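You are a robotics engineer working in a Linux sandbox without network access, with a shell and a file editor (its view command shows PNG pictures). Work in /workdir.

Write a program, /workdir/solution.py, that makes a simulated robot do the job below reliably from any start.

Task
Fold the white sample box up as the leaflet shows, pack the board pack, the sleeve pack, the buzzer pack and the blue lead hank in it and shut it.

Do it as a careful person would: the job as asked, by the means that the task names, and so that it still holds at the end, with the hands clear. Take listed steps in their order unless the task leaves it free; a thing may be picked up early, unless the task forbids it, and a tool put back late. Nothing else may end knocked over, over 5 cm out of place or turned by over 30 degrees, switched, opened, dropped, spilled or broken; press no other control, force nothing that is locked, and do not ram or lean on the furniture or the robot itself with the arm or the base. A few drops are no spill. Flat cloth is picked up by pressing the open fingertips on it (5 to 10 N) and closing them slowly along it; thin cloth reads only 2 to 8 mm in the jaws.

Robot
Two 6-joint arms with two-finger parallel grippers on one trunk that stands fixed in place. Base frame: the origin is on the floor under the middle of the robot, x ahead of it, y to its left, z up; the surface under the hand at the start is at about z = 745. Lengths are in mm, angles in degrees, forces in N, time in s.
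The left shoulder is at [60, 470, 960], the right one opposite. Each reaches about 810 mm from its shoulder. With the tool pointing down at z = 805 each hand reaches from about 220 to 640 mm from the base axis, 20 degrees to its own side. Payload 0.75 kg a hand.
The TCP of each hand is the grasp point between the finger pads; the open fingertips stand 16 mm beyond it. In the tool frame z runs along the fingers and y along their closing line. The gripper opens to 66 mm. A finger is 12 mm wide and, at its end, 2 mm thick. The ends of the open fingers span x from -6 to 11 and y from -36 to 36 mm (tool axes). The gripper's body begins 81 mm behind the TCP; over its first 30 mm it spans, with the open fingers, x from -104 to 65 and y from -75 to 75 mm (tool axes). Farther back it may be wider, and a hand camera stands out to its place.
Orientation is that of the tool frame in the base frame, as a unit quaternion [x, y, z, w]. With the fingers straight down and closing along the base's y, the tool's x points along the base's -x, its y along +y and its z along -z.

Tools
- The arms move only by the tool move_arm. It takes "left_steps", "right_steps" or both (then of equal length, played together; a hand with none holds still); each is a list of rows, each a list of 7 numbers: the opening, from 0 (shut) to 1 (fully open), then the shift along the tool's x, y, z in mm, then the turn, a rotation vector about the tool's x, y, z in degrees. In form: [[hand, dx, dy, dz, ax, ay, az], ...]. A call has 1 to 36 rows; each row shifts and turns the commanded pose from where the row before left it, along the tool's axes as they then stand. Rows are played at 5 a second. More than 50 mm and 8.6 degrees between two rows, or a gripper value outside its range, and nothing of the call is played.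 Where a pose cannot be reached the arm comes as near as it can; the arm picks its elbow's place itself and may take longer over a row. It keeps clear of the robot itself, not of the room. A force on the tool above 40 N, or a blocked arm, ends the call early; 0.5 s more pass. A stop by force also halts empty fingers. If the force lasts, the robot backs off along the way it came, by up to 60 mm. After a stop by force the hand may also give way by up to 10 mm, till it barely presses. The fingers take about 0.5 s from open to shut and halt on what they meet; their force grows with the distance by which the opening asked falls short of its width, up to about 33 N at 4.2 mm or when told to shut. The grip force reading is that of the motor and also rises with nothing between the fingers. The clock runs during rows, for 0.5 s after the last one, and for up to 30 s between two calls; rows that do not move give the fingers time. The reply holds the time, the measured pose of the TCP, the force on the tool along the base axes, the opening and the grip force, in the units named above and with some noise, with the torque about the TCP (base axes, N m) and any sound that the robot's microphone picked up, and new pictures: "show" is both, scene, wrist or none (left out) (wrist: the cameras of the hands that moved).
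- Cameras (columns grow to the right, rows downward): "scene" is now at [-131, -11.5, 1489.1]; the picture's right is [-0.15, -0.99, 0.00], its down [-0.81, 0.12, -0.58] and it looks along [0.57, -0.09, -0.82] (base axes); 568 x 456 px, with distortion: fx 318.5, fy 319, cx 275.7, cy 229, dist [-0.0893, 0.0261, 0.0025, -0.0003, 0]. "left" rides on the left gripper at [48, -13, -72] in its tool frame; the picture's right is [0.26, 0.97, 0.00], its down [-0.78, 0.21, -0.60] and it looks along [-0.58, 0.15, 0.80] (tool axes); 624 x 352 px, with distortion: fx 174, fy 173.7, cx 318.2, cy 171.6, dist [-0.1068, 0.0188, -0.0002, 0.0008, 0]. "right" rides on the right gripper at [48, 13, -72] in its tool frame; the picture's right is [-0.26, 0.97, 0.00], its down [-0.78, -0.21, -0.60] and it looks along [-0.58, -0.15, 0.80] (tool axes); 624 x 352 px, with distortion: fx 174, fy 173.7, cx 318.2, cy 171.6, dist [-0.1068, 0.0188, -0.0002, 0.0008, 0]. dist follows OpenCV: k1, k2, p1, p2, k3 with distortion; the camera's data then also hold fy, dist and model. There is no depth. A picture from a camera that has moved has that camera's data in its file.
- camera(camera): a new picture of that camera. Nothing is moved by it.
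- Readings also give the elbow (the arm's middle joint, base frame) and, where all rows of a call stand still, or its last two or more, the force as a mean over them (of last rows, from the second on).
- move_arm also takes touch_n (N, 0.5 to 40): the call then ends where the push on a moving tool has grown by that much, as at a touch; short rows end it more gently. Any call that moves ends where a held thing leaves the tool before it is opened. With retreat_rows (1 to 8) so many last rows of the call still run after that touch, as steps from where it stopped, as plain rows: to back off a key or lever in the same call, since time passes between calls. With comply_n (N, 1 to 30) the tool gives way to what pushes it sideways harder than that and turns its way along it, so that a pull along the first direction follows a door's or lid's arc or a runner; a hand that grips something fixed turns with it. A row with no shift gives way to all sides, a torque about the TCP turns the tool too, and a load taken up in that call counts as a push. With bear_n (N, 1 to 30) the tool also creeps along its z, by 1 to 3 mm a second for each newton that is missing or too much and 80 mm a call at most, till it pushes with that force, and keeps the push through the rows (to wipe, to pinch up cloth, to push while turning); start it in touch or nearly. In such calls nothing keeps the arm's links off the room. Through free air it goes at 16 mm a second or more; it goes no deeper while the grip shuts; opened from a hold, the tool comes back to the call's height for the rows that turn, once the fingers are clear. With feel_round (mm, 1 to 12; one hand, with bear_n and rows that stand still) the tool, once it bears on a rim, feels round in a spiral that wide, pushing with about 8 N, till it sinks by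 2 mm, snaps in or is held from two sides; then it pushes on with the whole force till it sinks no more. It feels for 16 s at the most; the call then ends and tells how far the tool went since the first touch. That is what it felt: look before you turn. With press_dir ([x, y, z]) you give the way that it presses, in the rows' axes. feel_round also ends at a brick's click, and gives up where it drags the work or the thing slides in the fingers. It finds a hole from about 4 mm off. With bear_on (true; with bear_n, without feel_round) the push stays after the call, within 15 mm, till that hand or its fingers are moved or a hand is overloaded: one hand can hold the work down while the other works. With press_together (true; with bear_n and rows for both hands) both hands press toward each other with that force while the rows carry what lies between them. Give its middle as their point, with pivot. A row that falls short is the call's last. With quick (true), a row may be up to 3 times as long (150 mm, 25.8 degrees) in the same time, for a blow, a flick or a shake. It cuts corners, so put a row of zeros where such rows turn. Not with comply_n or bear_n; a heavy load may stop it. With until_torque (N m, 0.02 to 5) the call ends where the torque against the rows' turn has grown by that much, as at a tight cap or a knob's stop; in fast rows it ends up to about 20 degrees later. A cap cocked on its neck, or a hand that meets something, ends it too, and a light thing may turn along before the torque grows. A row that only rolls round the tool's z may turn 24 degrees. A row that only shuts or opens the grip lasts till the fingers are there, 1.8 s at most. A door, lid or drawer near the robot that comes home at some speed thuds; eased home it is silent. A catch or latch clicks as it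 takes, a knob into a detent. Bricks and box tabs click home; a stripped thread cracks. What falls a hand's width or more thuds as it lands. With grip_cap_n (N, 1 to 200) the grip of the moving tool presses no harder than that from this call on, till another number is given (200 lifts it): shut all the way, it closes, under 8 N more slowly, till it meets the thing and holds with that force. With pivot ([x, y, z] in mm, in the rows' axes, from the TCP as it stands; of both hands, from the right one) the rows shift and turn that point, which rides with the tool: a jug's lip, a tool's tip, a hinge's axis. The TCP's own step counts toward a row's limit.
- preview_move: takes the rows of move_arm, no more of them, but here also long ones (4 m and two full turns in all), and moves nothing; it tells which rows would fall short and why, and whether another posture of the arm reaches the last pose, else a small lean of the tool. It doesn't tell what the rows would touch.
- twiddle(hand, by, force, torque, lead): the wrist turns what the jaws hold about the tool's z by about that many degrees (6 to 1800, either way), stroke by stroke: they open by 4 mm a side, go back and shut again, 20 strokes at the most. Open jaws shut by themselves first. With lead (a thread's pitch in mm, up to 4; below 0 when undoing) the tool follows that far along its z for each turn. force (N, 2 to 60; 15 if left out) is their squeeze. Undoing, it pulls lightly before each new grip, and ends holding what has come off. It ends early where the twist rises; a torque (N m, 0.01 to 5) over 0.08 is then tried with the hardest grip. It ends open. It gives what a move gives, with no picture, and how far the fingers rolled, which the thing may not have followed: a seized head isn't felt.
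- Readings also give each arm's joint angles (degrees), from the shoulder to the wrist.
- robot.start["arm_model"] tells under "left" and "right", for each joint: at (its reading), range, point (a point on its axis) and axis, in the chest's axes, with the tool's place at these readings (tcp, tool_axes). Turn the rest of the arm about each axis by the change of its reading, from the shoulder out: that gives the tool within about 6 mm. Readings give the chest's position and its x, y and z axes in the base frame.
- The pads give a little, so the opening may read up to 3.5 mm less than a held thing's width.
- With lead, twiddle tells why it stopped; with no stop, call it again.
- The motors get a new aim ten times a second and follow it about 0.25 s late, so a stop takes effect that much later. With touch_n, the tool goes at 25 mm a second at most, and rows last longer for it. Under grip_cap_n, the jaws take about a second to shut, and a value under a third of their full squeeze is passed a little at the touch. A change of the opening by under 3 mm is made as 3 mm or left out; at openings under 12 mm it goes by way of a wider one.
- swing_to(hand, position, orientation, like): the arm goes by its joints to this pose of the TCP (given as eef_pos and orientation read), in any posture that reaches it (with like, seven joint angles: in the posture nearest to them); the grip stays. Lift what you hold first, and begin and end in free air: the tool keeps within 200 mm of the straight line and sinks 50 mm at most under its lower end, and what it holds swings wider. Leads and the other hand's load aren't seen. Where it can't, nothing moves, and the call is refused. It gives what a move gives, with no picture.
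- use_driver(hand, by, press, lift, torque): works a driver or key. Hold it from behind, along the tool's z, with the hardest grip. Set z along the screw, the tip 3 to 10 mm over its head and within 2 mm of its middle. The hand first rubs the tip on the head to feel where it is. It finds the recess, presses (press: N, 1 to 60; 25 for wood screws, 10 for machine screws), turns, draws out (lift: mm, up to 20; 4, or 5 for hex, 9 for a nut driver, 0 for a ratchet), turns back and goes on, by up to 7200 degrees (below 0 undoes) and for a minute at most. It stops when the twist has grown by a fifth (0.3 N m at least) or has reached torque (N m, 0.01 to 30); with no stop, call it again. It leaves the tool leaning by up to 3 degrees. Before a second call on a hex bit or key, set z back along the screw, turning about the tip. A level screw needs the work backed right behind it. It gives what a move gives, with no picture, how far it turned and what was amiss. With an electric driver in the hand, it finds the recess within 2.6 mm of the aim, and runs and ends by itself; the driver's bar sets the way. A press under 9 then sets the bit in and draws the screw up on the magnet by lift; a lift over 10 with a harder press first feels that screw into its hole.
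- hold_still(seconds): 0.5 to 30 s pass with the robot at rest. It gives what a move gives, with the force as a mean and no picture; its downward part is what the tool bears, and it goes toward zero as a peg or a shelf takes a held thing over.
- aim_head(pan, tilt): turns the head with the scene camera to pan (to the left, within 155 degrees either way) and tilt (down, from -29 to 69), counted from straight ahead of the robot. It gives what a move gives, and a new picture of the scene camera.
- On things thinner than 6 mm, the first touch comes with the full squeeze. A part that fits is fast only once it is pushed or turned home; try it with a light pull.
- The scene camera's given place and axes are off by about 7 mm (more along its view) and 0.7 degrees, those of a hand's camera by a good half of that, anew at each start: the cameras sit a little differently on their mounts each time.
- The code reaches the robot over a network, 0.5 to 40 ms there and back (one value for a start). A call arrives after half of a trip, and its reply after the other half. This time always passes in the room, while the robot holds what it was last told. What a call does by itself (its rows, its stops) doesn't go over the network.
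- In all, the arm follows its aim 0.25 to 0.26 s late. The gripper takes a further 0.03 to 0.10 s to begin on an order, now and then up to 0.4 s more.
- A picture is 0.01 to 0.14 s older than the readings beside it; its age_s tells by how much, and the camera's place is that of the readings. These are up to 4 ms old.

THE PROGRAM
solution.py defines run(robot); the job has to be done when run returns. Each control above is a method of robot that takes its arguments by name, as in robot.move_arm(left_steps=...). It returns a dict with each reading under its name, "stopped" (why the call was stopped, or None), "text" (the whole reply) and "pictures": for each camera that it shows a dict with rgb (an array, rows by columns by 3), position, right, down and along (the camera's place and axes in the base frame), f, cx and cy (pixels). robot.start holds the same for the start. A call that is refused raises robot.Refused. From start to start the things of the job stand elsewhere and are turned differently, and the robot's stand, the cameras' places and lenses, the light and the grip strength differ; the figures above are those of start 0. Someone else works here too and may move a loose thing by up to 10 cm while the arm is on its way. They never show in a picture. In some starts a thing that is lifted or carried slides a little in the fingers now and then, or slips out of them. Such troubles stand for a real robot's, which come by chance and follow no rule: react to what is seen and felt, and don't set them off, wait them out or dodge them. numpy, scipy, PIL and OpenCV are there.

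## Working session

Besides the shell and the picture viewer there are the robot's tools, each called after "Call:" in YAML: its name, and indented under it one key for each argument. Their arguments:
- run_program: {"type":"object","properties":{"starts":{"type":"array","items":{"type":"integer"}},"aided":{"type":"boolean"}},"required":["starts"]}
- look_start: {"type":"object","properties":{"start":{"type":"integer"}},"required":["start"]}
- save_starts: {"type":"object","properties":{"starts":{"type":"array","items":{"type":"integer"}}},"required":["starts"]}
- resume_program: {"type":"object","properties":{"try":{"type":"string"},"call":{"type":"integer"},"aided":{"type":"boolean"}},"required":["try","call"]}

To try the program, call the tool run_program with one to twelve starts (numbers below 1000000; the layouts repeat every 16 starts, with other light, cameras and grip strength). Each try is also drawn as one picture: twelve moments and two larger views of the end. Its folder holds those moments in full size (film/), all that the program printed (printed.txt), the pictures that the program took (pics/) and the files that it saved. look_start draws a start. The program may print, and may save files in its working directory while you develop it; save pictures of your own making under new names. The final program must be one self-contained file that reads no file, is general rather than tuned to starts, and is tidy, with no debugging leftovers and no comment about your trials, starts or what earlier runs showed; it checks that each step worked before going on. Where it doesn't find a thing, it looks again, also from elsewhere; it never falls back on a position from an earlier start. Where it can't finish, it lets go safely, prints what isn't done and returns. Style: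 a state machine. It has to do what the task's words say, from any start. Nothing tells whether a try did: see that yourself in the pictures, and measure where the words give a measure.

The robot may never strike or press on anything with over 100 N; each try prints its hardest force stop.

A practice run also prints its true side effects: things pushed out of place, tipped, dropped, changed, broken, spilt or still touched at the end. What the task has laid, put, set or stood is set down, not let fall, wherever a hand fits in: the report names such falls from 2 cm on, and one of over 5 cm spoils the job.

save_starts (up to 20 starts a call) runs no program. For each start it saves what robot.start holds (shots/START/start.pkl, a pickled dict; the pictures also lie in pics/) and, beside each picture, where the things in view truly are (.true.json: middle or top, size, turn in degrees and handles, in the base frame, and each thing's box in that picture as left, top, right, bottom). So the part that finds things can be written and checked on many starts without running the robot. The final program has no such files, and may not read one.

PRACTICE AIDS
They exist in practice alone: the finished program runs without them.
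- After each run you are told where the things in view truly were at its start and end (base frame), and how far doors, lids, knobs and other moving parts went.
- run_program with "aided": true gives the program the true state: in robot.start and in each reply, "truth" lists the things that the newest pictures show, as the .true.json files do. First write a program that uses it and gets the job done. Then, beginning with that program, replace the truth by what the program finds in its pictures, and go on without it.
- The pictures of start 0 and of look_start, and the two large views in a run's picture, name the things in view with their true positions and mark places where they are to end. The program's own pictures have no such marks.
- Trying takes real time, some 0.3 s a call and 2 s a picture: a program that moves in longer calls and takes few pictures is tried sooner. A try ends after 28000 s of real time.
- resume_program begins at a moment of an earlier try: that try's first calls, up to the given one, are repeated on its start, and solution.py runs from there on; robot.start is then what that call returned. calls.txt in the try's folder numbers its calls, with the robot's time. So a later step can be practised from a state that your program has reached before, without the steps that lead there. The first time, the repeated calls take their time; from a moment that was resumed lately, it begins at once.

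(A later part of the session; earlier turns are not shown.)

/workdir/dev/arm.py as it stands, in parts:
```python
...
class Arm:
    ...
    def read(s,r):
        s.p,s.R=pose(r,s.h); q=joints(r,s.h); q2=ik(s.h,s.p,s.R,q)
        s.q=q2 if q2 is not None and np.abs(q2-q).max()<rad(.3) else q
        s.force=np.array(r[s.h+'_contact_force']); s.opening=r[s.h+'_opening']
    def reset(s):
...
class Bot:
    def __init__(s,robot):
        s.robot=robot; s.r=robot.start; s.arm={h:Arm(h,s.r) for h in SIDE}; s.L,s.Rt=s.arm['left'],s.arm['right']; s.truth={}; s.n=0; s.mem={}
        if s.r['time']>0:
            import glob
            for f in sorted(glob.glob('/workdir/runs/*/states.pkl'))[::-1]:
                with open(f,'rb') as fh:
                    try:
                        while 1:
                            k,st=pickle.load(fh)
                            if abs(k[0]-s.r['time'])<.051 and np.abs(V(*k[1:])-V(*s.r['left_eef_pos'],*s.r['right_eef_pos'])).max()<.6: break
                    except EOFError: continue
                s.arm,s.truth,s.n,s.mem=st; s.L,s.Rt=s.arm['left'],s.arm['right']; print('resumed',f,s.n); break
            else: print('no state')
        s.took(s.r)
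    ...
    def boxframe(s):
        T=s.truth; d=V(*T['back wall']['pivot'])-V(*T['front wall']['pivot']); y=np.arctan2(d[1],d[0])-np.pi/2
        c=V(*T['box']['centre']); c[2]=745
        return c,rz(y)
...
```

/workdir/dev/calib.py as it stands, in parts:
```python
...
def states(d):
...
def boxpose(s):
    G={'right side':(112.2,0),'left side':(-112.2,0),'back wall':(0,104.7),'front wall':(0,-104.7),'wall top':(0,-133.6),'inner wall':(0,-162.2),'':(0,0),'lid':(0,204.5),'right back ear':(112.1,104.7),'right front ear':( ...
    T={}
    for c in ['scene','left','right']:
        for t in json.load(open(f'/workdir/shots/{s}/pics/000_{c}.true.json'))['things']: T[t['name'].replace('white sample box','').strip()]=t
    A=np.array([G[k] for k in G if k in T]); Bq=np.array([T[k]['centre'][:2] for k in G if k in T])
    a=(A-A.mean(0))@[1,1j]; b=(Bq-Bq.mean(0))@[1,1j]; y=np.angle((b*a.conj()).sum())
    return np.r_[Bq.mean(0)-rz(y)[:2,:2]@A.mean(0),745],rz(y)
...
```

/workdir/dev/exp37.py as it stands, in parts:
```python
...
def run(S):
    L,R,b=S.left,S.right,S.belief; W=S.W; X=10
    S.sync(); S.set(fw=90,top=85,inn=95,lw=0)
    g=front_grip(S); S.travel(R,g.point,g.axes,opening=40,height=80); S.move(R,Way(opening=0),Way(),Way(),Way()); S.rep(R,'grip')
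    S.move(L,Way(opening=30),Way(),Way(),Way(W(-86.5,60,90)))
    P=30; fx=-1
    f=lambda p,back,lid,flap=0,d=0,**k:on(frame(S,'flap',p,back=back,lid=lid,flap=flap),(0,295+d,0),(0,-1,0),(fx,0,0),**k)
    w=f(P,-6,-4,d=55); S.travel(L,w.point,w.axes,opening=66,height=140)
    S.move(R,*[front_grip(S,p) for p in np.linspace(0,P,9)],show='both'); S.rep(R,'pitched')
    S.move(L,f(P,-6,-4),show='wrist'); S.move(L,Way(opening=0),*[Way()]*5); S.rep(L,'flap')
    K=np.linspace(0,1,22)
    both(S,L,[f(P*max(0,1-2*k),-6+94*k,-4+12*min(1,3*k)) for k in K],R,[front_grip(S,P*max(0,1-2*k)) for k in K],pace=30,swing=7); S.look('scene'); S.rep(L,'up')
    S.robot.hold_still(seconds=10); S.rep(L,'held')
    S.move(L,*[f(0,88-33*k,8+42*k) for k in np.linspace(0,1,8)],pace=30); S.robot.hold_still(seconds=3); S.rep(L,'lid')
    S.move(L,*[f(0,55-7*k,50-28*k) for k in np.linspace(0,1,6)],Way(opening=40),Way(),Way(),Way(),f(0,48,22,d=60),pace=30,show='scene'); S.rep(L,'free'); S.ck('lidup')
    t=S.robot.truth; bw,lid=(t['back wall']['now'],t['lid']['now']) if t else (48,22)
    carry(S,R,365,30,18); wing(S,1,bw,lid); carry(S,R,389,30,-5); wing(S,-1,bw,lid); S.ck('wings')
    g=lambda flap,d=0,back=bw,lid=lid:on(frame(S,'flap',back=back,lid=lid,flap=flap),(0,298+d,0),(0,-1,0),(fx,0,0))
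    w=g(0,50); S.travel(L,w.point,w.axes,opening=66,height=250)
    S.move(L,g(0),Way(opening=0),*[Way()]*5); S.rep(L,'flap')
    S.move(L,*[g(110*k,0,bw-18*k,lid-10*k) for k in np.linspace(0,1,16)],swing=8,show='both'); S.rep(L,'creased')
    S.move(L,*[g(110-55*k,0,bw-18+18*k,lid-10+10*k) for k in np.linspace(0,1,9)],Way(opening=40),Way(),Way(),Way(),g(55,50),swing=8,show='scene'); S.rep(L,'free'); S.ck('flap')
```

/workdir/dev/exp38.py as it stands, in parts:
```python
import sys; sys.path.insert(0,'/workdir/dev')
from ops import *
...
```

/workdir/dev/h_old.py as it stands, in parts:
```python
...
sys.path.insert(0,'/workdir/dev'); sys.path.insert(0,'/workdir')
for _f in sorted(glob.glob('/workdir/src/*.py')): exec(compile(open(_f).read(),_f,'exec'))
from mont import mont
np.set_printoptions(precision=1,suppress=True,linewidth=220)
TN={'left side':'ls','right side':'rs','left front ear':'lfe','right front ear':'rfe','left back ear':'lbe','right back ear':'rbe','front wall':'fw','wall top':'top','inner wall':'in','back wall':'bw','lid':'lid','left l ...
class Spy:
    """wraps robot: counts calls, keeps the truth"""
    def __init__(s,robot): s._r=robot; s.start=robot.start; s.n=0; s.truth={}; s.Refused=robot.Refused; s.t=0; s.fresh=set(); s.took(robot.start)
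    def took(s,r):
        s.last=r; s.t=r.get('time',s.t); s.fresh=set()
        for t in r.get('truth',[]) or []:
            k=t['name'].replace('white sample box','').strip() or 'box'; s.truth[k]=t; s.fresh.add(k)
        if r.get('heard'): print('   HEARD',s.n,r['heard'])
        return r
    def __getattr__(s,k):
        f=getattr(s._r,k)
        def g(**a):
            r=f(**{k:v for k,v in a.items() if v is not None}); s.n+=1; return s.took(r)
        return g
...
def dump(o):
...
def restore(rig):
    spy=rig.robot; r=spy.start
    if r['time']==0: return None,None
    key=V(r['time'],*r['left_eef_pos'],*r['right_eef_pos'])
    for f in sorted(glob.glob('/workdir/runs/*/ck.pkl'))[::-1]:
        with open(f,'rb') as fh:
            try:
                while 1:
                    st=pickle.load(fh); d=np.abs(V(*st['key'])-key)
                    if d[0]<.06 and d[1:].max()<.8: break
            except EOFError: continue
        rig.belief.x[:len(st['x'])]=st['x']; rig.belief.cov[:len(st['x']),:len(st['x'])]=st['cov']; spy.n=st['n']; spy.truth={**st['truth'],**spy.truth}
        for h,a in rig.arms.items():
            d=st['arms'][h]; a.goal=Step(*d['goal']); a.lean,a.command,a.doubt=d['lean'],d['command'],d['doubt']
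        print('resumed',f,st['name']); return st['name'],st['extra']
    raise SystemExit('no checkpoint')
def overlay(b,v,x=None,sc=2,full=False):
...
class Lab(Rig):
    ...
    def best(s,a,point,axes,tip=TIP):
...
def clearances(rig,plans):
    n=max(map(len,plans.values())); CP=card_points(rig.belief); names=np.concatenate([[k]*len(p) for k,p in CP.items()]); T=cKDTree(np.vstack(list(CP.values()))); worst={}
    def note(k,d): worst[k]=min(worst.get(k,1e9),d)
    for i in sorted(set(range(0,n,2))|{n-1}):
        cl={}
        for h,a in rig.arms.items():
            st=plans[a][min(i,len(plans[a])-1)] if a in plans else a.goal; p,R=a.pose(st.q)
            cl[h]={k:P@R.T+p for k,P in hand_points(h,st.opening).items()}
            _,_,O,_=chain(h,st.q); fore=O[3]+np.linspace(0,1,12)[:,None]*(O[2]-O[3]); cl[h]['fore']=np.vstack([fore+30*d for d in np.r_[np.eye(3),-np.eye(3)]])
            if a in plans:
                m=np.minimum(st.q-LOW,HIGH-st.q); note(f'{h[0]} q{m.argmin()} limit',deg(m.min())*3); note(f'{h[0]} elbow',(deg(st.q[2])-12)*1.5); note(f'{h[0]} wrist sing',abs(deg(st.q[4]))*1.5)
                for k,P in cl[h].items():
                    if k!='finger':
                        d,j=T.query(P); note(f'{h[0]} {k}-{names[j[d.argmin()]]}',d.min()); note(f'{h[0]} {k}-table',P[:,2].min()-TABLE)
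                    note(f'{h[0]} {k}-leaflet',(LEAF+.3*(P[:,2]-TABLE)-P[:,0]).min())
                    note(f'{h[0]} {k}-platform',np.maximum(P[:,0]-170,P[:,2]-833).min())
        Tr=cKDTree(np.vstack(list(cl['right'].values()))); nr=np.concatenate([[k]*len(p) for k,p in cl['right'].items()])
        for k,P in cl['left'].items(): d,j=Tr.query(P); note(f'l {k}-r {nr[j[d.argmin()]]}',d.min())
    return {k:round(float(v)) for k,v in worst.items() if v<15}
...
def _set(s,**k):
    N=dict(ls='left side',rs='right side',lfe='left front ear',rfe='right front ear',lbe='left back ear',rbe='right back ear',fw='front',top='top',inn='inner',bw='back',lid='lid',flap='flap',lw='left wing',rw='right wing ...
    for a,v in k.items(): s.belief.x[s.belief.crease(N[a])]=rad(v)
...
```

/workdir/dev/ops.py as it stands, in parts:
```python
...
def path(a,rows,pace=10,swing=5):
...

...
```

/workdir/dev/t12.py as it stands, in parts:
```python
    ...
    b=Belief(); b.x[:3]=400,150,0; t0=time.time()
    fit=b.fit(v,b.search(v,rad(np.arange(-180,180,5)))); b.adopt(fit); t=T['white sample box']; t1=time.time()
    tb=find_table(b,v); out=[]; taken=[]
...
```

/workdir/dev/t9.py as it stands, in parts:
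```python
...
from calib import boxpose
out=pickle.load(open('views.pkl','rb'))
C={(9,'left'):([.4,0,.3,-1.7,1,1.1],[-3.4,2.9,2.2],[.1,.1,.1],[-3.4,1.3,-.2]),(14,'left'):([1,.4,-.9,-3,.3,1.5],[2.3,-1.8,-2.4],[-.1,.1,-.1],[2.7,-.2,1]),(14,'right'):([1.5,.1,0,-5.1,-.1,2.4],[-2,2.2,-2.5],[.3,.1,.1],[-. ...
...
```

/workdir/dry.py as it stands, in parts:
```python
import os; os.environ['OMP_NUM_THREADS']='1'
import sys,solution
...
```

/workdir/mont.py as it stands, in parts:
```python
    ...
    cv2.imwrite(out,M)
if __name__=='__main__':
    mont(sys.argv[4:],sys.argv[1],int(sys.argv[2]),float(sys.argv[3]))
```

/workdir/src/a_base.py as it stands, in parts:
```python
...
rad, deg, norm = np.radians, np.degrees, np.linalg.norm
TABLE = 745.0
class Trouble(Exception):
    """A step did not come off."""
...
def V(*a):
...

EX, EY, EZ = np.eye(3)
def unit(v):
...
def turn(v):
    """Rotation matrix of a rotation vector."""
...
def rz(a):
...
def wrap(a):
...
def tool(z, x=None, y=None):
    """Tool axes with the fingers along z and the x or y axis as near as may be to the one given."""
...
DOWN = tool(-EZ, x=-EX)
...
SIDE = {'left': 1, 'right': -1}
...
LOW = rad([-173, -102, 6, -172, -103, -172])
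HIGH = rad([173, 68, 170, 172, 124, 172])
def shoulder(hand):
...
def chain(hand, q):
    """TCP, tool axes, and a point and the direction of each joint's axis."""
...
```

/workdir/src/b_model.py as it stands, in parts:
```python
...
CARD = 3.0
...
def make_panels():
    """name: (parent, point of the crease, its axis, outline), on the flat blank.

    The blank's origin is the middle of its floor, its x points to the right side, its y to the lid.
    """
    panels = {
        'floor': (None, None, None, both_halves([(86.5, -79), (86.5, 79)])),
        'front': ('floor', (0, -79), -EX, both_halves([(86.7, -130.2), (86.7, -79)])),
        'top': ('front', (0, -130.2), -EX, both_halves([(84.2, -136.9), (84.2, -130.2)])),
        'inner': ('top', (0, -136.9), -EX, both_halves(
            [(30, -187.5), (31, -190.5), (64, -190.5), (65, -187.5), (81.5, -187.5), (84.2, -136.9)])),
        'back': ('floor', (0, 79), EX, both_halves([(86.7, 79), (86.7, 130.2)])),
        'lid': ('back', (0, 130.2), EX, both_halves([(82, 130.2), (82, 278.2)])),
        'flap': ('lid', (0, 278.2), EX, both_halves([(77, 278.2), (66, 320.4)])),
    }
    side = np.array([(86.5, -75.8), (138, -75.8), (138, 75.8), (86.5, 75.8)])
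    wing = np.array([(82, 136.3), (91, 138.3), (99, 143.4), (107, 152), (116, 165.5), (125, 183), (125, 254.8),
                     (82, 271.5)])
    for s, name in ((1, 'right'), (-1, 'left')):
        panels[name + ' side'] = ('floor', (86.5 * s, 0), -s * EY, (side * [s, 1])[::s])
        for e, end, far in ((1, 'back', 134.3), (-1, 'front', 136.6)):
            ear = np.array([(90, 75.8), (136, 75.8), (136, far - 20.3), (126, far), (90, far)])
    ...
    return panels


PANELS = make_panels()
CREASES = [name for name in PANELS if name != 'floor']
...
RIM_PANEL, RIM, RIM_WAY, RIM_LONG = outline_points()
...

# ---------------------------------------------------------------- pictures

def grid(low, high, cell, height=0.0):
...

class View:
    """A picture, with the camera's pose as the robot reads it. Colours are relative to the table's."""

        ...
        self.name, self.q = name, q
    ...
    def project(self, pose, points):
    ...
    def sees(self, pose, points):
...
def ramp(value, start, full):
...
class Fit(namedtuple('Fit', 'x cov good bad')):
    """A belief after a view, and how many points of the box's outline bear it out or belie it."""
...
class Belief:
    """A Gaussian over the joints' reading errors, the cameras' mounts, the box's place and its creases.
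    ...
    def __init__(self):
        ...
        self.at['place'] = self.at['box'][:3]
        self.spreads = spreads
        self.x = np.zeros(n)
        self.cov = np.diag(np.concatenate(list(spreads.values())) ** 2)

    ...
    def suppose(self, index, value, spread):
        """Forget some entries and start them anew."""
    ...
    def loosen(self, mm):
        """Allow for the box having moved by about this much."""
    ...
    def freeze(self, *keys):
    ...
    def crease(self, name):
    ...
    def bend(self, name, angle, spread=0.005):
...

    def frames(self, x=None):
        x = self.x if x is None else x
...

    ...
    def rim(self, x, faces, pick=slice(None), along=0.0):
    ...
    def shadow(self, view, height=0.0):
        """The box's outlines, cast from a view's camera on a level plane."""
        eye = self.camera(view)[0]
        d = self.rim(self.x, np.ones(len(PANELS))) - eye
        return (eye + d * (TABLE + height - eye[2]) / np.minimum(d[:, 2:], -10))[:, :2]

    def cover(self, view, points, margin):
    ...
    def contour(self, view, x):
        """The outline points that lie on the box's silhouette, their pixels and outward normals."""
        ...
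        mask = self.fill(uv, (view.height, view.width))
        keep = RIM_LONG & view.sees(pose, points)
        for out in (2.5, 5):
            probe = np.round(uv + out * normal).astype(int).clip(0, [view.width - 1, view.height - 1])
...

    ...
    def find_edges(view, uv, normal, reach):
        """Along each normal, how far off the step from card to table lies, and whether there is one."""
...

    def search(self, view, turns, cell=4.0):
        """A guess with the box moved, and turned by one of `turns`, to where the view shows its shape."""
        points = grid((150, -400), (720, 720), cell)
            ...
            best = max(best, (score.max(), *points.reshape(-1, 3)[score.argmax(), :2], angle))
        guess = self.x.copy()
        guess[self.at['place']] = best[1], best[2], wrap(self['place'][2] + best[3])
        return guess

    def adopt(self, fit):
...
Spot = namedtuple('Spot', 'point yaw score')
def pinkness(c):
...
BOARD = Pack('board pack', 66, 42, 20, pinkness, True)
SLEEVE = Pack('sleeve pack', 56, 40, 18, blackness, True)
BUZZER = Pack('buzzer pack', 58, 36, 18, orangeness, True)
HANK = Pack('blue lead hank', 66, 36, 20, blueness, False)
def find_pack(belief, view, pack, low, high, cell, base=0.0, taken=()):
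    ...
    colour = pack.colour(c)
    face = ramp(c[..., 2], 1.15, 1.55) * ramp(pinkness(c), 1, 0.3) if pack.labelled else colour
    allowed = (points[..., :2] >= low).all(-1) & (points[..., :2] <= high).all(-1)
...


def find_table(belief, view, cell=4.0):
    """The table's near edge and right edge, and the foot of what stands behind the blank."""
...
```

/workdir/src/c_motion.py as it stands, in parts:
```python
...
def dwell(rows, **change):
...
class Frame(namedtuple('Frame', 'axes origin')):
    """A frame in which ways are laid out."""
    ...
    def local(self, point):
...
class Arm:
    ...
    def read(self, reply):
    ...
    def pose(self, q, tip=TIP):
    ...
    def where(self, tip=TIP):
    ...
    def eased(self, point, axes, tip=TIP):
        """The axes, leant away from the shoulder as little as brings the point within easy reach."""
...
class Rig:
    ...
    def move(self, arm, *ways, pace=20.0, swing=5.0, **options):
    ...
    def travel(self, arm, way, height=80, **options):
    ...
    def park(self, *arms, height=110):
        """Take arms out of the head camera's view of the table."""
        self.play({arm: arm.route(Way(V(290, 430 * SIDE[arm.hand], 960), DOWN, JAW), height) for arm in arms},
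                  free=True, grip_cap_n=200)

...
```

```bash
cd /workdir && python3 - <<'E'
s=open('src/b_model.py').read()
s=s.replace('''        self.spreads = spreads
''','''        self.spreads, self.backdrop = spreads, (-1e6, 1e6)
''')
s=s.replace('''        keep = RIM_LONG & view.sees(pose, points)
''','''        behind = cast(pose[0], points)[:, 0]
        keep = RIM_LONG & view.sees(pose, points) & (behind > self.backdrop[0]) & (behind < self.backdrop[1])
''')
s=s.replace('''        eye = self.camera(view)[0]
        d = self.rim(self.x, np.ones(len(PANELS))) - eye
        return (eye + d * (TABLE + height - eye[2]) / np.minimum(d[:, 2:], -10))[:, :2]
''','''        return cast(self.camera(view)[0], self.rim(self.x, np.ones(len(PANELS))), height)
''')
s=s.replace('''class View:''','''def cast(eye, points, height=0.0):
    """Where the lines from an eye through points meet a level plane."""
    d = points - eye
    return (eye + d * (TABLE + height - eye[2]) / np.minimum(d[:, 2:], -10))[:, :2]


class View:''')
s=s.replace("face = ramp(c[..., 2], 1.15, 1.55) * ramp(pinkness(c), 1, 0.3) if","face = ramp(c[..., 1], 1.05, 1.45) if")
s=s.replace('''    def frames(self, x=None):''','''    def bent(self, angles):
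        """A guess with other angles at some creases."""
        x = self.x.copy()
        for name, angle in angles.items():
            x[self.crease(name)] = rad(angle)
        return x

    def frames(self, x=None):''')
s=s.replace('''    def search(self, view, turns, cell=4.0):
        """A guess with the box moved, and turned by one of `turns`, to where the view shows its shape."""''','''    def search(self, view, turns, cell=4.0):
        """The box's place, turned by one of `turns`, where the view shows its shape best."""''')
s=s.replace('''        guess = self.x.copy()
        guess[self.at['place']] = best[1], best[2], wrap(self['place'][2] + best[3])
        return guess
''','''        return V(best[1], best[2], wrap(self['place'][2] + best[3]))
''')
open('src/b_model.py','w').write(s)
E
cat > src/d_bench.py <<'E'

# ---------------------------------------------------------------- finding and handling the things

# Calibration poses about a target: along and across the line from the shoulder, height, the two leans, spin.
CALIBRATION = [(0, 0, 140, 0, 0, 130), (50, 10, 80, .5, 0, -40), (-60, 0, 80, .35, -.35, 50),
               (0, 40, 80, .1, .35, 180), (30, -50, 80, .55, -.2, -120)]
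HEAD_AIMS = [(5, 52), (22, 48), (-12, 48), (5, 62)]
PACK_SEEN = 0.2


class Bench(Rig):
    """The rig with what it knows of the table, the box and the packs."""

    def __init__(self, robot):
        super().__init__(robot)
        self.near = self.right_edge = self.foot = None
        self.loose, self.spots = [BOARD, SLEEVE, BUZZER, HANK], {}

    @property
    def box(self):
        """The frame on the table under the middle of the box's floor."""
        x, y, yaw, rise = self.belief['box'][:4]
        return Frame(rz(yaw), V(x, y, TABLE + rise))

    def panel(self, name, pitch=0.0, angles=None):
        """The flat blank's frame as it rides on a panel, with the box tipped about its front edge."""
        R, t = self.belief.frames(self.belief.bent(angles or {}))[name]
        Q, edge = turn(self.box.axes[:, 0] * rad(pitch)), self.box.point(0, -80.5, 0)
        return Frame(Q @ R, edge + Q @ (t - edge))

    def sight(self, camera, moved=6, guesses=({},), turns=40):
        """Fit the box to a new picture, from each guess at its creases; search if it is not where it was."""
        view, belief = self.look(camera), self.belief
        belief.loosen(moved)
        fit = max((belief.fit(view, belief.bent(guess)) for guess in guesses), key=lambda f: f.merit)
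        if not fit.sound and turns:
            lost = copy.deepcopy(belief)
            lost.suppose(lost.at['place'], lost.search(view, rad(np.arange(-turns, turns + 1, 5))), (15, 15, 0.1))
            fit = max(fit, *(lost.fit(view, lost.bent(guess)) for guess in guesses), key=lambda f: f.merit)
        if fit.sound:
            belief.adopt(fit)
        return view if fit.sound else None

    def locate(self, *cameras, **options):
        """Find the box with the first of the cameras that shows it."""
        for camera in cameras:
            view = self.sight(camera, **options)
            if view:
                return view
        raise Trouble('the box is not seen')

    def overview(self, **options):
        """Find the box with the head camera, turning the head if need be."""
        for pan, tilt in HEAD_AIMS:
            self.take(self.robot.aim_head(pan=pan, tilt=tilt))
            view = self.sight('scene', **options)
            if view:
                return view
        raise Trouble('the box is not seen')

    def calibrate_arm(self, arm, target):
        """Learn an arm's joint errors and its camera's mount from views of the blank."""
        belief, out = self.belief, unit((target - shoulder(arm.hand)) * [1, 1, 0])
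        across, used = np.cross(EZ, out) * SIDE[arm.hand], 0
        for along, aside, height, lean, tilt, spin in CALIBRATION:
            point = target + along * out + aside * across + height * EZ
            axes = tool(lean * out + tilt * across - EZ, x=np.cos(rad(spin)) * out + np.sin(rad(spin)) * across)
            self.travel(arm, Way(point, arm.eased(point, axes), JAW), height=75)
            view, guesses = self.look(arm.hand), np.tile(belief.x, (3, 1))
            guesses[:, belief.at[arm.hand + ' joints'][3]] += rad([0, -4, 4])
            fit = max((belief.fit(view, guess) for guess in guesses[:1 if used else 3]), key=lambda f: f.merit)
            if fit.sound:
                belief.adopt(fit)
                used += 1
        if used < 4:
            raise Trouble(f'the {arm.hand} camera does not show the blank')

    def carry(self, arm, x, y, yaw=0.0):
        """Slide the box, which the arm grips, to a place."""
        box, (p, R) = self.box, arm.pose(arm.goal.q)
        there = Frame(rz(rad(yaw)), V(x, y, box.origin[2]))
        self.move(arm, there.way(box.local(p), box.axes.T @ R), pace=12, swing=3)
        self.belief.suppose(self.belief.at['place'], (x, y, rad(yaw)), (4, 4, 0.04))

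    def grip(self, arm, low, high, what, rows=5, **options):
        """Shut the jaws, and check that they hold something of the right thickness."""
        self.move(arm, *dwell(rows, opening=0), **options)
        if not low < arm.opening < high:
            raise Trouble(f'the {arm.hand} hand missed {what}')

    # ------------------------------------------------------------ packs

    def find_packs(self, view):
        """Note where the packs that are still to be packed show on the table."""
        found = {}
        for pack in sorted(self.loose, key=lambda pack: pack is SLEEVE):
            spot = find_pack(self.belief, view, pack, (self.near, self.right_edge), (self.foot, 400), 2.5,
                             taken=[spot.point for spot in found.values()])
            if spot.score > PACK_SEEN:
                found[pack] = spot
        self.spots.update(found)

    def seek(self, pack):
        """Look for a pack with the head camera, then with the right hand's camera from several places."""
        self.spots.pop(pack, None)
        self.park(self.right)
        self.find_packs(self.look('scene'))
        for x, y in ((360, -260), (460, -200), (460, -70), (360, -120)):
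            if pack not in self.spots:
                point = V(x, y, TABLE + 150)
                self.travel(self.right, Way(point, self.right.eased(point, DOWN), JAW), height=150)
                self.find_packs(self.look('right'))
        if pack not in self.spots:
            raise Trouble(f'the {pack.name} is not found')

    def over(self, spot, height):
        """The way with the right hand's jaws across a pack."""
        along = V(np.cos(spot.yaw), np.sin(spot.yaw), 0)
        axes = tool(-EZ, x=-along if along @ (1, 0.3, 0) > 0 else along)
        point = spot.point + height * EZ
        return Way(point, self.right.eased(point, axes))

    def in_reach(self, spot):
        return norm((spot.point - shoulder('right'))[:2]) < 610

    def drag(self, pack):
        """Press on a pack that lies too far off and draw it nearer."""
        arm, spot = self.right, self.spots[pack]
        off = (spot.point - shoulder('right')) * [1, 1, 0]
        back = unit(-unit(off) - 0.3 * EY)
        start = spot.point + 6 * back + pack.height * EZ
        end = start + back * (norm(off) - 555)
        axes = arm.eased(start, tool(-EZ, x=back))
        tip = V(6, 0, 16)
        self.move(arm, Way(start + 12 * EZ, axes, 22, tip=tip), free=True)
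        self.move(arm, Way(start, tip=tip), *dwell(2, push=-6 * EZ), Way(push=2 * back - 6 * EZ), Way(end, tip=tip),
                  Way(push=0), Way(end + 30 * EZ, tip=tip), pace=8)
        self.spots[pack] = spot._replace(point=spot.point + end - start)

    def pick(self, pack):
        """Grip a pack across its width; gives the pose of the fingertips against the pack."""
        arm = self.right
        for _ in range(8):
            if pack not in self.spots:
                self.seek(pack)
            spot = self.spots.pop(pack)
            outward = spot._replace(yaw=np.arctan2(*(spot.point - shoulder('right'))[1::-1]))
            self.travel(arm, self.over(spot if self.in_reach(spot) else outward, 85)._replace(opening=JAW), height=85)
            seen = find_pack(self.belief, self.look('right'), pack, spot.point[:2] - 45, spot.point[:2] + 45, 1.5,
                             taken=[other.point for other in self.spots.values()])
            if seen.score < PACK_SEEN:
                continue
            self.spots[pack] = seen
            if norm(seen.point - spot.point) > 22:
                continue
            if not self.in_reach(seen):
                self.drag(pack)
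                continue
            way = self.over(seen, 4)
            way = way._replace(point=way.point + EZ * abs(way.axes[2, 1]) * pack.width / 2)
            self.travel(arm, way._replace(point=way.point + 32 * EZ), height=36)
            self.move(arm, way, Way(), pace=10)
            del self.spots[pack]
            if arm.lag()[2] > -8:
                self.move(arm, *dwell(6, opening=0), grip_cap_n=20)
                if abs(arm.opening - pack.width + 1.5) < 6:
                    p, R = arm.pose(arm.q)
                    return Frame(R.T @ rz(seen.yaw), R.T @ (seen.point - p))
            self.move(arm, *dwell(4, opening=JAW), Way(way.point + 50 * EZ))
            self.spots[pack] = seen
        raise Trouble(f'the {pack.name} cannot be picked up')

    def put(self, pack, held, point, yaw, height):
        """Carry the gripped pack at a height, set it down and let go of it."""
        arm, (p, R) = self.right, self.right.pose(self.right.goal.q)
        lengthwise = rz(yaw) if (R @ held.axes)[:, 0] @ rz(yaw)[:, 0] > 0 else rz(yaw + np.pi)
        level = lengthwise @ held.axes.T
        tip = TIP + held.origin
        axes = arm.eased(point, level, tip)
        tilt = np.abs((axes @ held.axes)[2, :2]) @ (pack.length / 2, pack.width / 2)
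        top = V(*point[:2], TABLE + height + tilt)
        self.move(arm, Way(V(*p[:2], TABLE + height + 4)), Way(top, axes, tip=tip), Way(), swing=6)
        if arm.opening < pack.width - 10:
            raise Trouble(f'the {pack.name} slipped out')
        self.move(arm, Way(point + EZ * (tilt + 12), tip=tip), Way(), pace=12)
        self.move(arm, Way(point + EZ * tilt + arm.lag() * [1, 1, 0], tip=tip), Way(push=-2 * EZ), Way(), pace=5)
        self.move(arm, *dwell(4, opening=pack.width + 7, push=0), Way(top + 8 * EZ, tip=tip), pace=12, grip_cap_n=200)

    def free_place(self, origin):
        """A place on the right of the table, clear of the other packs."""
        places = grid((max(self.near + 50, 300), max(self.right_edge + 42, -380)),
                      (min(self.near + 270, 540), -175), 5).reshape(-1, 3)
        room = np.min([np.full(len(places), 100)] + [norm(places - spot.point, axis=1) for spot in self.spots.values()], 0)
        return places[np.argmax(room + 0.05 * norm(places - origin, axis=1))]
E
cat > src/e_job.py <<'E'

# ---------------------------------------------------------------- the job

HALF = {-1: 'left', 1: 'right'}                     # the box's left half lies toward the robot
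SIDE_HEIGHT = 51.5
STROKES = [(11, 17, 4), (13, 18, 6), (9, 17, 3), (15, 19, 8)]      # squeeze, push down, push inward (N)


class Job(Bench):
    """The job's states. Each gives the name of the next one, or raises Trouble and is begun anew."""

    def __init__(self, robot):
        super().__init__(robot)
        self.done, self.holding = set(), {}

    @property
    def work_x(self):
        return np.clip(self.near + 75, 378, 410)

    def survey(self):
        self.park(self.left, self.right)
        self.belief.suppose(self.belief.at['place'], (420, 150, 0), (30, 30, 0.2))
        view = self.overview(turns=180)
        self.near, self.right_edge, self.foot = find_table(self.belief, view)
        self.belief.backdrop = self.near + 4, self.foot - 4
        return 'calibrate'

    def calibrate(self):
        self.overview(moved=0)
        x, y = self.belief['place'][:2]
        x = np.clip(x, 340, self.foot - 200)
        for arm, target in ((self.left, V(x, np.clip(y, 100, 240), TABLE)),
                            (self.right, V(x, np.clip(y - 130, -40, 60), TABLE))):
            self.calibrate_arm(arm, target)
            self.park(arm)
        self.locate('scene', moved=0)
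        self.belief.freeze(*[f'{hand} {part}' for hand in SIDE for part in ('joints', 'mount')], 'scene mount')
        return 'clear'

    def clear(self):
        """Move the packs off the part of the table where the box is folded."""
        for _ in range(8):
            self.spots.clear()
            self.find_packs(self.overview())
            for pack in self.loose:
                if pack not in self.spots:
                    self.seek(pack)
            strays = [pack for pack, spot in self.spots.items() if spot.point[1] > -160]
            if not strays:
                return 'sides'
            for pack in sorted(strays, key=lambda pack: norm(self.spots[pack].point - shoulder('right'))):
                held = self.pick(pack)
                place = self.free_place(self.right.where())
                self.put(pack, held, place, 0, 28)
                self.spots[pack] = Spot(place, 0.0, 1.0)
            self.park(self.right)
        raise Trouble('the packs stay in the way')

    # ------------------------------------------------------------ the two sides

    def astride(self, s, inset, height, roll, gap, asked=None, down=0, inward=0):
        """The left hand across a side's crease, rolled about its inner fingertip, which is `inset` from the crease."""
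        axes = turn(-s * rad(roll) * EY) @ tool((0, -0.15, -1), y=EX)
        return self.box.way((s * (86.5 - inset), 10, CARD + height + 2 * np.sin(rad(max(0, roll)))), axes,
                            gap if asked is None else asked, (-s * inward, 0, -down), V(6, -s * gap / 2, 16))

    def follow(self, s, inset):
        """The box has gone with the left hand's inner fingertip."""
        shift = self.left.where(V(6, -s * self.left.opening / 2, 16)) - self.box.point(s * (86.5 - inset), 10, 0)
        self.belief.x[self.belief.at['place'][:2]] += shift[:2]

    def stroke(self, s, squeeze, down, inward):
        """Pinch a side between its edge and the floor, and roll the hand to bend it up."""
        arm, angle = self.left, rad(max(0, self.belief.angle(HALF[s] + ' side')))
        reach, rise = SIDE_HEIGHT * np.cos(angle), SIDE_HEIGHT * np.sin(angle)

        def gap(inset, roll):
            across = min(SIDE_HEIGHT, inset * np.sin(rad(roll)) + rise)
            return inset * np.cos(rad(roll)) + np.sqrt(SIDE_HEIGHT ** 2 - across ** 2)

        inset, asked = JAW - reach - 4, reach - 8
        self.move(arm, self.astride(s, inset, 12, -2.6, JAW), Way(), free=True)
        self.move(arm, self.astride(s, inset, 0, -2.6, JAW), self.astride(s, inset, 0, -2.6, JAW, JAW, down),
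                  *[self.astride(s, inset + 1, 0, -2.6, 62, asked, down, inward)] * 7, pace=4, grip_cap_n=squeeze)
        inset = arm.opening - reach
        self.follow(s, inset)
        rolls = [-2, -1.2, 0, 2, 5, 9, 13, 17, 21, 26, 31, 36, 41, 46, 52]
        self.move(arm, *[self.astride(s, inset + min(3, 0.25 * k), 0, roll, gap(inset, roll), asked, down, inward)
                         for k, roll in enumerate(rolls)], pace=8, swing=6.5)
        wide = min(JAW, arm.opening + 4)
        self.move(arm, self.astride(s, inset, 1, 52, wide), self.astride(s, inset, 5, 52, wide),
                  self.astride(s, 6, 8, 45, JAW), self.astride(s, 6, 14, 10, JAW), pace=8, swing=6.5)

    def raise_side(self, s):
        """Bend a side up stroke by stroke, then grip it by its faces and fold it over. The grip stays."""
        arm, side = self.left, HALF[s] + ' side'
        for stroke in range(10):
            self.travel(arm, self.astride(s, 10, 55, -2.6, JAW), height=70 if stroke == 0 else 0)
            aimed = self.box.origin
            self.belief.bend(side, 0, 12)
            self.locate('left', 'scene', guesses=[{side: angle} for angle in (0, 15, 30, 50, 75)])
            self.belief.bend(side, self.belief.angle(side))
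            if norm(self.box.origin - aimed) > 20:
                continue
            if self.belief.angle(side) > 27:
                break
            self.stroke(s, *STROKES[stroke // 2 % len(STROKES)])
        else:
            raise Trouble(f'the {side} does not come up')
        self.move(arm, self.astride(s, 10, 5, -2, JAW), self.astride(s, 10, 0, -2, JAW), self.astride(s, 10, 0, -2, JAW, JAW, 7), pace=10)
        self.move(arm, *[self.astride(s, 2 + 8 * gap / JAW, 0, 0, gap, gap - 3, 7) for gap in np.linspace(60, 3, 10)],
                  *dwell(3), pace=8, grip_cap_n=25)
        if not 0.8 < arm.opening < 5:
            raise Trouble(f'the left hand missed the {side}')
        self.follow(s, 2)
        self.move(arm, self.astride(s, 2, 0, 47, 3, 0, 7), swing=6.5)
        self.wait(4)
        self.move(arm, self.astride(s, 2, 0, 0, 3, 0, 4), self.astride(s, 2, 3, 0, 3, 0), swing=6.5, grip_cap_n=200)

    def side_room(self, s):
        """How much room the hand has at a side, before the robot's stand or the leaflet."""
        x = self.box.point(s * 138, 10, 0)[0]
        return self.foot - 77 - x if s > 0 else x - max(247, self.near - 50)

    def sides(self):
        self.locate('scene')
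        flat = sorted((s for s in HALF if HALF[s] + ' side' not in self.done), key=self.side_room, reverse=True)
        for s in flat:
            self.raise_side(s)
            if s == flat[-1]:
                x = self.work_x
            else:
                x = max(self.near + 85, 392) if s > 0 else max(self.near + 75, min(385, self.foot - 215))
            self.carry(self.left, x, 200)
            self.move(self.left, self.astride(s, 6, 3, -12, 20), *dwell(2), self.astride(s, 8, 70, 0, 36), pace=15)
            side = HALF[s] + ' side'
            self.belief.bend(side, 70, 10)
            self.locate('left', 'scene', guesses=[{side: angle} for angle in (30, 55, 75)])
            if self.belief.angle(side) < 50:
                raise Trouble(f'the {side} does not stay up')
            self.done.add(side)
        return 'square'
E
cat > src/z_run.py <<'E'

    def let_go(self):
        """Open the hands, draw them back along the fingers and park them."""
        self.holding.clear()
        for arm in (self.right, self.left):
            p, R = arm.pose(arm.goal.q)
            for ways in (dwell(4, opening=min(JAW, arm.opening + 20), push=0), [Way(p - 50 * R[:, 2])]):
                with contextlib.suppress(Trouble):
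                    self.move(arm, *ways, pace=12, grip_cap_n=200)
        for arm in (self.right, self.left):
            with contextlib.suppress(Trouble):
                self.park(arm)
E
sed -i '1s/.*/import contextlib\nimport copy\nfrom collections import namedtuple/' src/a_base.py
cat > dev/h.py <<'E'
# dev harness: executes src/*, adds logging, checkpoints and dry runs
import sys,pickle,glob,json,os,time,traceback,types
sys.path.insert(0,'/workdir/dev'); sys.path.insert(0,'/workdir')
for _f in sorted(glob.glob('/workdir/src/*.py')):
    if not _f.endswith('z_run.py'): _src=globals().get('_src','')+open(_f).read()
_src+=open('/workdir/src/z_run.py').read()
open('/tmp/all.py','w').write(_src); exec(compile(_src,'/tmp/all.py','exec'))
from mont import mont
np.set_printoptions(precision=1,suppress=True,linewidth=220)
TN={'left side':'ls','right side':'rs','left front ear':'lfe','right front ear':'rfe','left back ear':'lbe','right back ear':'rbe','front':'fw','top':'top','inner':'in','back':'bw','lid':'lid','left wing':'lw','right wing':'rw','flap':'flap'}
def cname(k): return {'front wall':'front','wall top':'top','inner wall':'inner','back wall':'back'}.get(k,k.replace('lid wing','wing').replace('lid flap','flap'))
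LOG=[None]
def log(*a):
    if LOG[0] is None: print(*a)
    else: print(*a,file=LOG[0],flush=True)
class Spy:
    """wraps robot: counts calls, keeps the truth"""
    def __init__(s,robot): s._r=robot; s.start=robot.start; s.n=0; s.truth={}; s.Refused=robot.Refused; s.t=0; s.fresh=set(); s.took(robot.start)
    def took(s,r):
        s.last=r; s.t=r.get('time',s.t); s.fresh=set()
        for t in r.get('truth',[]) or []:
            k=cname(t['name'].replace('white sample box','').strip() or 'box'); s.truth[k]=t; s.fresh.add(k)
        if r.get('heard'): log('   HEARD',s.n,r['heard'])
        return r
    def __getattr__(s,k):
        f=getattr(s._r,k)
        def g(**a):
            r=f(**a); s.n+=1; return s.took(r)
        return g
def truebox(spy):
    G={'right side':(86.5,0),'left side':(-86.5,0),'back':(0,79),'front':(0,-79),'box':(0,0)}; T=spy.truth
    ks=[k for k in G if k in spy.fresh]
    if len(ks)<3: return None
    A=np.array([G[k] for k in ks],float); B=np.array([T[k].get('pivot',T[k]['centre'])[:2] for k in ks])
    a=(A-A.mean(0))@[1,1j]; b=(B-B.mean(0))@[1,1j]; y=np.angle((b*a.conj()).sum())
    return np.r_[B.mean(0)-rz(y)[:2,:2]@A.mean(0),y]
def overlay(b,v,x=None,sc=2,full=False):
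    x=b.x if x is None else x
    im=cv2.resize(v.rgb[...,::-1],None,fx=sc,fy=sc,interpolation=cv2.INTER_CUBIC)
    faces,pick,uv,n=b.contour(v,x)
    P=lambda p:tuple(int(round(a*sc+(sc-1)/2)) for a in p)
    if full:
        for p in v.project(b.camera(v,x),b.rim(x,faces)): cv2.circle(im,P(p),0,(255,0,0),-1)
    if len(pick):
        off,found=b.find_edges(v,uv,n,2.5)
        for p,o,f in zip(uv,off,found): cv2.circle(im,P(p),1,(0,200,0) if f and abs(o)<1.2 else (0,0,255),-1)
    return im
def loadview(f,q=None):
    c=json.load(open(f[:-3]+'json')); c['rgb']=cv2.imread(f)[...,::-1].copy(); return View(f.split('_')[-1][:-4],c,q)
def records(path):
    with open(path,'rb') as fh:
        try:
            while 1: yield pickle.load(fh)
        except EOFError: pass
def rundir(r): return r if os.path.isdir(r) else sorted(glob.glob(f'/workdir/runs/{r}*'))[-1]
def views(run):
    """(picture number, view, belief before it, truth) of a run"""
    d=rundir(run); out={}
    for r in records(d+'/views.pkl'):
        b=Belief(); b.x,b.cov,b.backdrop=r['x'],r['cov'],r['backdrop']; out[r['n']]=(View(r['name'],{**r['pic'],'rgb':cv2.imdecode(r['png'],1)},r['q']),b,r['truth'])
    return out
PACKS={p.name:p for p in (BOARD,SLEEVE,BUZZER,HANK)}
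def site():
    fr=[f for f in traceback.extract_stack() if f.filename.endswith('all.py') and f.name not in('move','play','travel','look','sight','locate','grip','wait','<listcomp>','<genexpr>','run')]
    return f'{fr[-1].name}:{fr[-1].lineno}' if fr else 'exp'
_find_pack=find_pack
def find_pack(belief,view,pack,*a,**k):
    sp=_find_pack(belief,view,pack,*a,**k); t=SPY[0].truth.get(pack.name) if SPY else None
    log(f'    {pack.name[:6]} {sp.score:.2f} at',sp.point[:2],round(deg(sp.yaw)),*(('err',(sp.point-t['centre'])[:2],round((deg(sp.yaw)-t['yaw']+90)%180-90),'tilt',t['tilt'],'z',t['centre'][2]) if t and pack.name in SPY[0].fresh else ()))
    return sp
SPY=[]
class Dev(Job):
    def __init__(s,robot):
        super().__init__(Spy(robot)); SPY[:]=[s.robot]
    def play(s,plans,**k):
        try: super().play(plans,**k)
        finally:
            for a in plans: log(f'[{s.robot.n}] {site()} {a.hand[0]}',s.box.local(a.where(a.goal.tip)),'lag',a.lag()@s.box.axes,'o',a.opening,'F',V(*s.robot.last.get(a.hand+'_contact_force',[0]*3)).round())
    def look(s,name):
        v=super().look(name); r=s.robot; b=s.belief; pic={k:x for k,x in r.last['pictures'][name].items() if k!='rgb'}
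        with open('views.pkl','ab') as f: pickle.dump(dict(n=r.n,name=name,pic=pic,png=cv2.imencode('.png',v.rgb)[1],q=v.q,x=b.x,cov=b.cov,backdrop=b.backdrop,truth={k:r.truth[k] for k in r.fresh}),f)
        return v
    def report(s,tag):
        r,b=s.robot,s.belief; t=truebox(r); P=V(1,1,180/np.pi)
        log(f'[{r.n}] {site()} {tag}',b['place']*P,*(('err',(b['place']-t)*P) if t is not None else ()),
            ' '.join(f"{TN[k]}={b.angle(k):.0f}/{r.truth[k]['now']:.0f}" for k in CREASES if k in r.fresh and max(abs(r.truth[k]['now']),abs(b.angle(k)))>.8))
    def sight(s,camera,**k):
        v=super().sight(camera,**k); s.report(f'SEE {camera} {FITS[-1] if v else ("FAIL",TRIED[-4:])}'); return v
    def calibrate_arm(s,arm,target):
        n=len(FITS)
        try: super().calibrate_arm(arm,target)
        finally: b=s.belief; s.report(f'CAL {FITS[n:]} {deg(b[arm.hand+" joints"])} {b[arm.hand+" mount"][:3]} z {b["box"][3]:.1f} glare {b[arm.hand+" glare"]}')
    def peek(s,*cams):
        for c in cams or ('scene',): s.look(c); s.report('peek')
    def save(s,state):
        r=s.robot.hold_still(seconds=.5)
        d={k:v for k,v in vars(s).items() if k not in('robot','belief','arms','left','right','loose','spots','holding')}
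        st=dict(state=state,key=(r['time'],*r['left_eef_pos'],*r['right_eef_pos']),x=s.belief.x,cov=s.belief.cov,backdrop=s.belief.backdrop,n=s.robot.n,truth=s.robot.truth,vars=d,
                loose=[p.name for p in s.loose],spots={p.name:tuple(v) for p,v in s.spots.items()},holding=dict(s.holding),
                arms={h:dict(goal=tuple(a.goal),lean=a.lean,command=a.command,doubt=a.doubt) for h,a in s.arms.items()})
        with open('ck2.pkl','ab') as f: pickle.dump(st,f)
        log(f'== {state}: call {s.robot.n} t={r["time"]:.0f}')
    def load(s,st):
        b=s.belief; b.x,b.cov,b.backdrop=st['x'],st['cov'],st['backdrop']; s.robot.n=st['n']; s.robot.truth={**st['truth'],**s.robot.truth}; vars(s).update(st['vars'])
        s.loose=[PACKS[n] for n in st['loose']]; s.spots={PACKS[n]:Spot(*v) for n,v in st['spots'].items()}; s.holding=st['holding']
        for h,a in s.arms.items():
            d=st['arms'][h]; a.goal=Step(*d['goal']); a.lean,a.command,a.doubt=d['lean'],d['command'],d['doubt']
        return st['state']
    def restore(s):
        r=s.robot.start
        if r['time']==0: return 'survey'
        key=V(r['time'],*r['left_eef_pos'],*r['right_eef_pos'])
        for f in sorted(glob.glob('/workdir/runs/*/ck2.pkl'))[::-1]:
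            for st in records(f):
                d=np.abs(V(*st['key'])-key)
                if d[0]<.06 and d[1:].max()<.8: return s.load(st)
        raise SystemExit('no checkpoint')
FITS,TRIED=[],[]
_adopt,_fit=Belief.adopt,Belief.fit
def _a(s,f): FITS.append((f.good,f.bad)); _adopt(s,f)
def _f(s,*a,**k): f=_fit(s,*a,**k); TRIED.append((f.good,f.bad)); return f
Belief.adopt,Belief.fit=_a,_f
def drive(robot,stop='finished',first=None,troubles=2,cls=None):
    LOG[0]=open('log.txt','w'); j=(cls or Dev)(robot); state=j.restore(); state=first or state; t0=time.time(); n=0; trail=[]
    while state not in (stop,'finished'):
        try: new=getattr(j,state)(); trail.append(state); state=new
        except Trouble as e:
            m=f'TROUBLE in {state} call {j.robot.n}: {e} '+str([t.lineno for t in traceback.extract_tb(sys.exc_info()[2]) if t.filename.endswith('all.py')]); log(m); print(m); n+=1
            j.peek('scene','left','right'); j.let_go()
            if n>troubles: break
        j.save(state)
    print('ended at',state,'t',round(j.robot.t),'calls',j.robot.n,'real',round(time.time()-t0))
    return j
E
cat > solution.py <<'E'
import sys; sys.path.insert(0,'/workdir/dev')
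from h import *
def run(robot): drive(robot,stop='square')
E
cat > dev/dryrun.py <<'E'
# dry runs with a perfect world: python3 dev/dryrun.py LAYOUTS [stop]
import os; os.environ['OMP_NUM_THREADS']='1'
import h
from h import *
from scipy.spatial import cKDTree
def _box(x,y,z,d=9):
    g=[np.linspace(a,b,max(2,int((b-a)/d)+1)) for a,b in (x,y,z)]; P=np.stack(np.meshgrid(*g,indexing='ij'),-1)
    m=np.ones(P.shape[:3],bool); m[1:-1,1:-1,1:-1]=False; return P[m]
import functools
@functools.lru_cache(None)
def hand_points(hand,opening):
    o=opening/2; F=[]
    for z in np.arange(16,-82,-6.):
        k=min(1,(16-z)/66); x0,x1=-6-42*k,6+(8 if z<-35 else 0); t=2+24*k
        for s in (1,-1): F+=[(x,s*(o+y),z) for x in np.linspace(x0,x1,5) for y in (0,t)]
    cy=-13*SIDE[hand]
    return dict(finger=np.array(F),rail=_box((-35,15),(-78,78),(-107,-81)),cam=_box((38,65),(cy-14,cy+14),(-96,-70)),mount=_box((-104,-35),(-25,25),(-135,-81)),body=_box((-35,15),(-25,25),(-215,-107)))
@functools.lru_cache(None)
def panel_grid(k):
    o=PANELS[k][3]; g=np.stack(np.meshgrid(np.arange(o[:,0].min(),o[:,0].max(),6),np.arange(o[:,1].min(),o[:,1].max(),6)),-1).reshape(-1,2)
    g=np.r_[g[[cv2.pointPolygonTest(o.astype('f4'),tuple(p),False)>=0 for p in g.tolist()]],RIM[RIM_PANEL==list(PANELS).index(k)][:,:2]]
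    return np.c_[g,0*g[:,0]]
def clearances(rig,plans):
    n=max(map(len,plans.values())); CP={k:panel_grid(k)@R.T+t for k,(R,t) in rig.belief.frames().items()}
    for p,sp in rig.spots.items(): CP[p.name[:6]]=_box((-p.length/2,p.length/2),(-p.width/2,p.width/2),(0,p.height))@rz(sp.yaw).T+sp.point
    names=np.concatenate([[k]*len(p) for k,p in CP.items()]); T=cKDTree(np.vstack(list(CP.values()))); worst={}
    def note(k,d): worst[k]=min(worst.get(k,1e9),d)
    for i in sorted(set(range(0,n,3))|{n-1}):
        cl={}
        for h,a in rig.arms.items():
            st=plans[a][((i+1)*len(plans[a])-1)//n] if a in plans else a.goal; p,R=a.pose(st.q,TCP)
            cl[h]={k:P@R.T+p for k,P in hand_points(h,round(st.opening)).items()}
            _,_,O,_=chain(h,st.q); fore=O[3]+np.linspace(0,1,12)[:,None]*(O[2]-O[3]); cl[h]['fore']=np.vstack([fore+30*d for d in np.r_[np.eye(3),-np.eye(3)]])
            if a in plans:
                m=np.minimum(st.q-LOW,HIGH-st.q); note(f'{h[0]} q{m.argmin()} limit',deg(m.min())*8); note(f'{h[0]} elbow',(deg(st.q[2])-12)*1.5); note(f'{h[0]} wrist sing',abs(deg(st.q[4]))*2)
                for k,P in cl[h].items():
                    if k!='finger':
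                        d,j=T.query(P,distance_upper_bound=30)
                        if d.min()<30: note(f'{h[0]} {k}-{names[j[d.argmin()]]}',d.min())
                        note(f'{h[0]} {k}-table',P[:,2].min()-TABLE)
                    Q=P[(P[:,1]>-10)&(P[:,2]<TABLE+310)]
                    if len(Q): note(f'{h[0]} {k}-leaflet',(rig.leaf+.3*(Q[:,2]-TABLE)-Q[:,0]).min())
                    note(f'{h[0]} {k}-platform',np.maximum(P[:,0]-170,P[:,2]-833).min())
        if norm(cl['left']['rail'][0]-cl['right']['rail'][0])<420:
            Tr=cKDTree(np.vstack(list(cl['right'].values()))); nr=np.concatenate([[k]*len(p) for k,p in cl['right'].items()])
            for k,P in cl['left'].items():
                d,j=Tr.query(P,distance_upper_bound=30)
                if d.min()<30: note(f'l {k}-r {nr[j[d.argmin()]]}',d.min())
    return {k:round(float(v)) for k,v in worst.items() if v<12}
TB=[(194,-448,554),(234,-324,618),(282,-316,670),(334,-368,715),(242,-368,610),(194,-432,574),(294,-324,670),(290,-480,666),(230,-424,626),(242,-432,626),(274,-336,650),(210,-408,590),(238,-376,605),(338,-320,722),(214,-392,554),(238,-440,600)]
class FakeRobot:
    Refused=KeyError
    def __init__(s,l): s.start=pickle.load(open(f'/workdir/shots/{l}/start.pkl','rb'))
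    def __getattr__(s,k): return lambda **a:None
class Any(float):
    """an opening that passes every check"""
    def __lt__(s,o): return True
    def __gt__(s,o): return True
class Dry(Job):
    def __init__(s,l):
        super().__init__(FakeRobot(l)); s.T={}; s.l=l; s.leaf=TB[l][2]; s.rows=0; s.strokes=0
        for c in ('left','right','scene'): s.T.update({t['name']:t for t in json.load(open(f'/workdir/shots/{l}/pics/000_{c}.true.json'))['things']})
        s.true={p:Spot(V(*s.T[p.name]['centre'][:2],TABLE),rad(s.T[p.name]['yaw']),1) for p in s.loose}
        h.find_table=lambda *a:TB[l]; h.find_pack=lambda b,v,p,*a,**k:s.true[p]
        s.belief.fit=lambda v,g=None:Fit(s.belief.x,s.belief.cov,100,0); s.first=True
    def take(s,r): pass
    def look(s,n): return True
    def wait(s,t): s.rows+=5*t
    def sight(s,camera,moved=0,guesses=({},),turns=0):
        if s.first: t=s.T['white sample box']; s.belief.x[:3]=*t['centre'][:2],rad(t['yaw']); s.first=False
        g=dict(guesses[-1])
        for k in g:
            if k.endswith('side') and len(guesses)==5: g[k]=(0,15,32)[s.strokes%3]; s.strokes+=1
        s.belief.x[:]=s.belief.bent(g); return True
    def play(s,plans,**k):
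        c=clearances(s,plans) if CHECK else {}; s.rows+=max(map(len,plans.values()))+2.5; w=site()
        if c: print('  ',w,c)
        for a,st in plans.items():
            a.goal=st[-1]; a.q=a.goal.q; a.opening=min(66,2*abs(a.goal.tip[1])) or a.goal.opening or 2
        if 'grip_cap_n' in k and w.startswith('pick'): s.right.opening=s.cur.width
        if w.startswith('put'): s.right.opening=s.cur.width
        s.heard+='click'
    def grip(s,arm,low,high,what,rows=5,**o): super().grip(arm,-1,99,what,rows,**o); arm.opening=(low+high)/2
    def pick(s,p): s.cur=p; return super().pick(p)
    def drag(s,p): super().drag(p); s.true[p]=s.spots[p]
    def put(s,p,held,point,yaw,*a,**k): super().put(p,held,point,yaw,*a,**k); s.true[p]=Spot(point,yaw,1); VERB and print('   put',p.name,point[:2])
CHECK=not os.environ.get('NOCHECK'); VERB=os.environ.get('VERB')
if __name__=='__main__':
    for l in (range(16) if sys.argv[1]=='all' else map(int,sys.argv[1].split(','))):
        j=Dry(l); state='survey'; print('layout',l); stop=sys.argv[2] if len(sys.argv)>2 else 'finished'; frm=sys.argv[3] if len(sys.argv)>3 else 'survey'; C=CHECK; CHECK=False
        try:
            while state!=stop:
                if state==frm: CHECK=C
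                state=getattr(j,state)()
        except Trouble as e: print('   TROUBLE',state,e,[t.lineno for t in traceback.extract_tb(sys.exc_info()[2]) if t.filename.endswith('all.py')])
        CHECK=C; VERB and print('   time',j.rows/5)
E
time VERB=1 python3 dev/dryrun.py 0,2 square
```

```text
layout 0
   calibrate_arm:805 {'l wrist sing': 4}
   calibrate_arm:805 {'l wrist sing': 8}
   put buzzer pack [ 300. -380.]
   put sleeve pack [ 400. -380.]
   pick:885 {'r mount-leaflet': 6}
   drag:872 {'r q1 limit': 4, 'r mount-leaflet': -4}
   TROUBLE clear the right arm does not reach [533. -43. 765.] [983, 894, 873, 722, 657]
   time 100.7
layout 2
   calibrate_arm:805 {'l wrist sing': 2}
   calibrate_arm:805 {'l wrist sing': 7}
   put blue lead hank [ 537. -274.]
   put sleeve pack [ 502. -179.]
   drag:872 {'r q1 limit': 11}
   drag:873 {'r q1 limit': 2}
   put board pack [ 332. -274.]
   raise_side:1047 {'l rail-floor': 12}
   raise_side:1047 {'l rail-floor': 12}
   time 206.5
real	0m1.132s
user	0m0.942s
sys	0m0.088s
```

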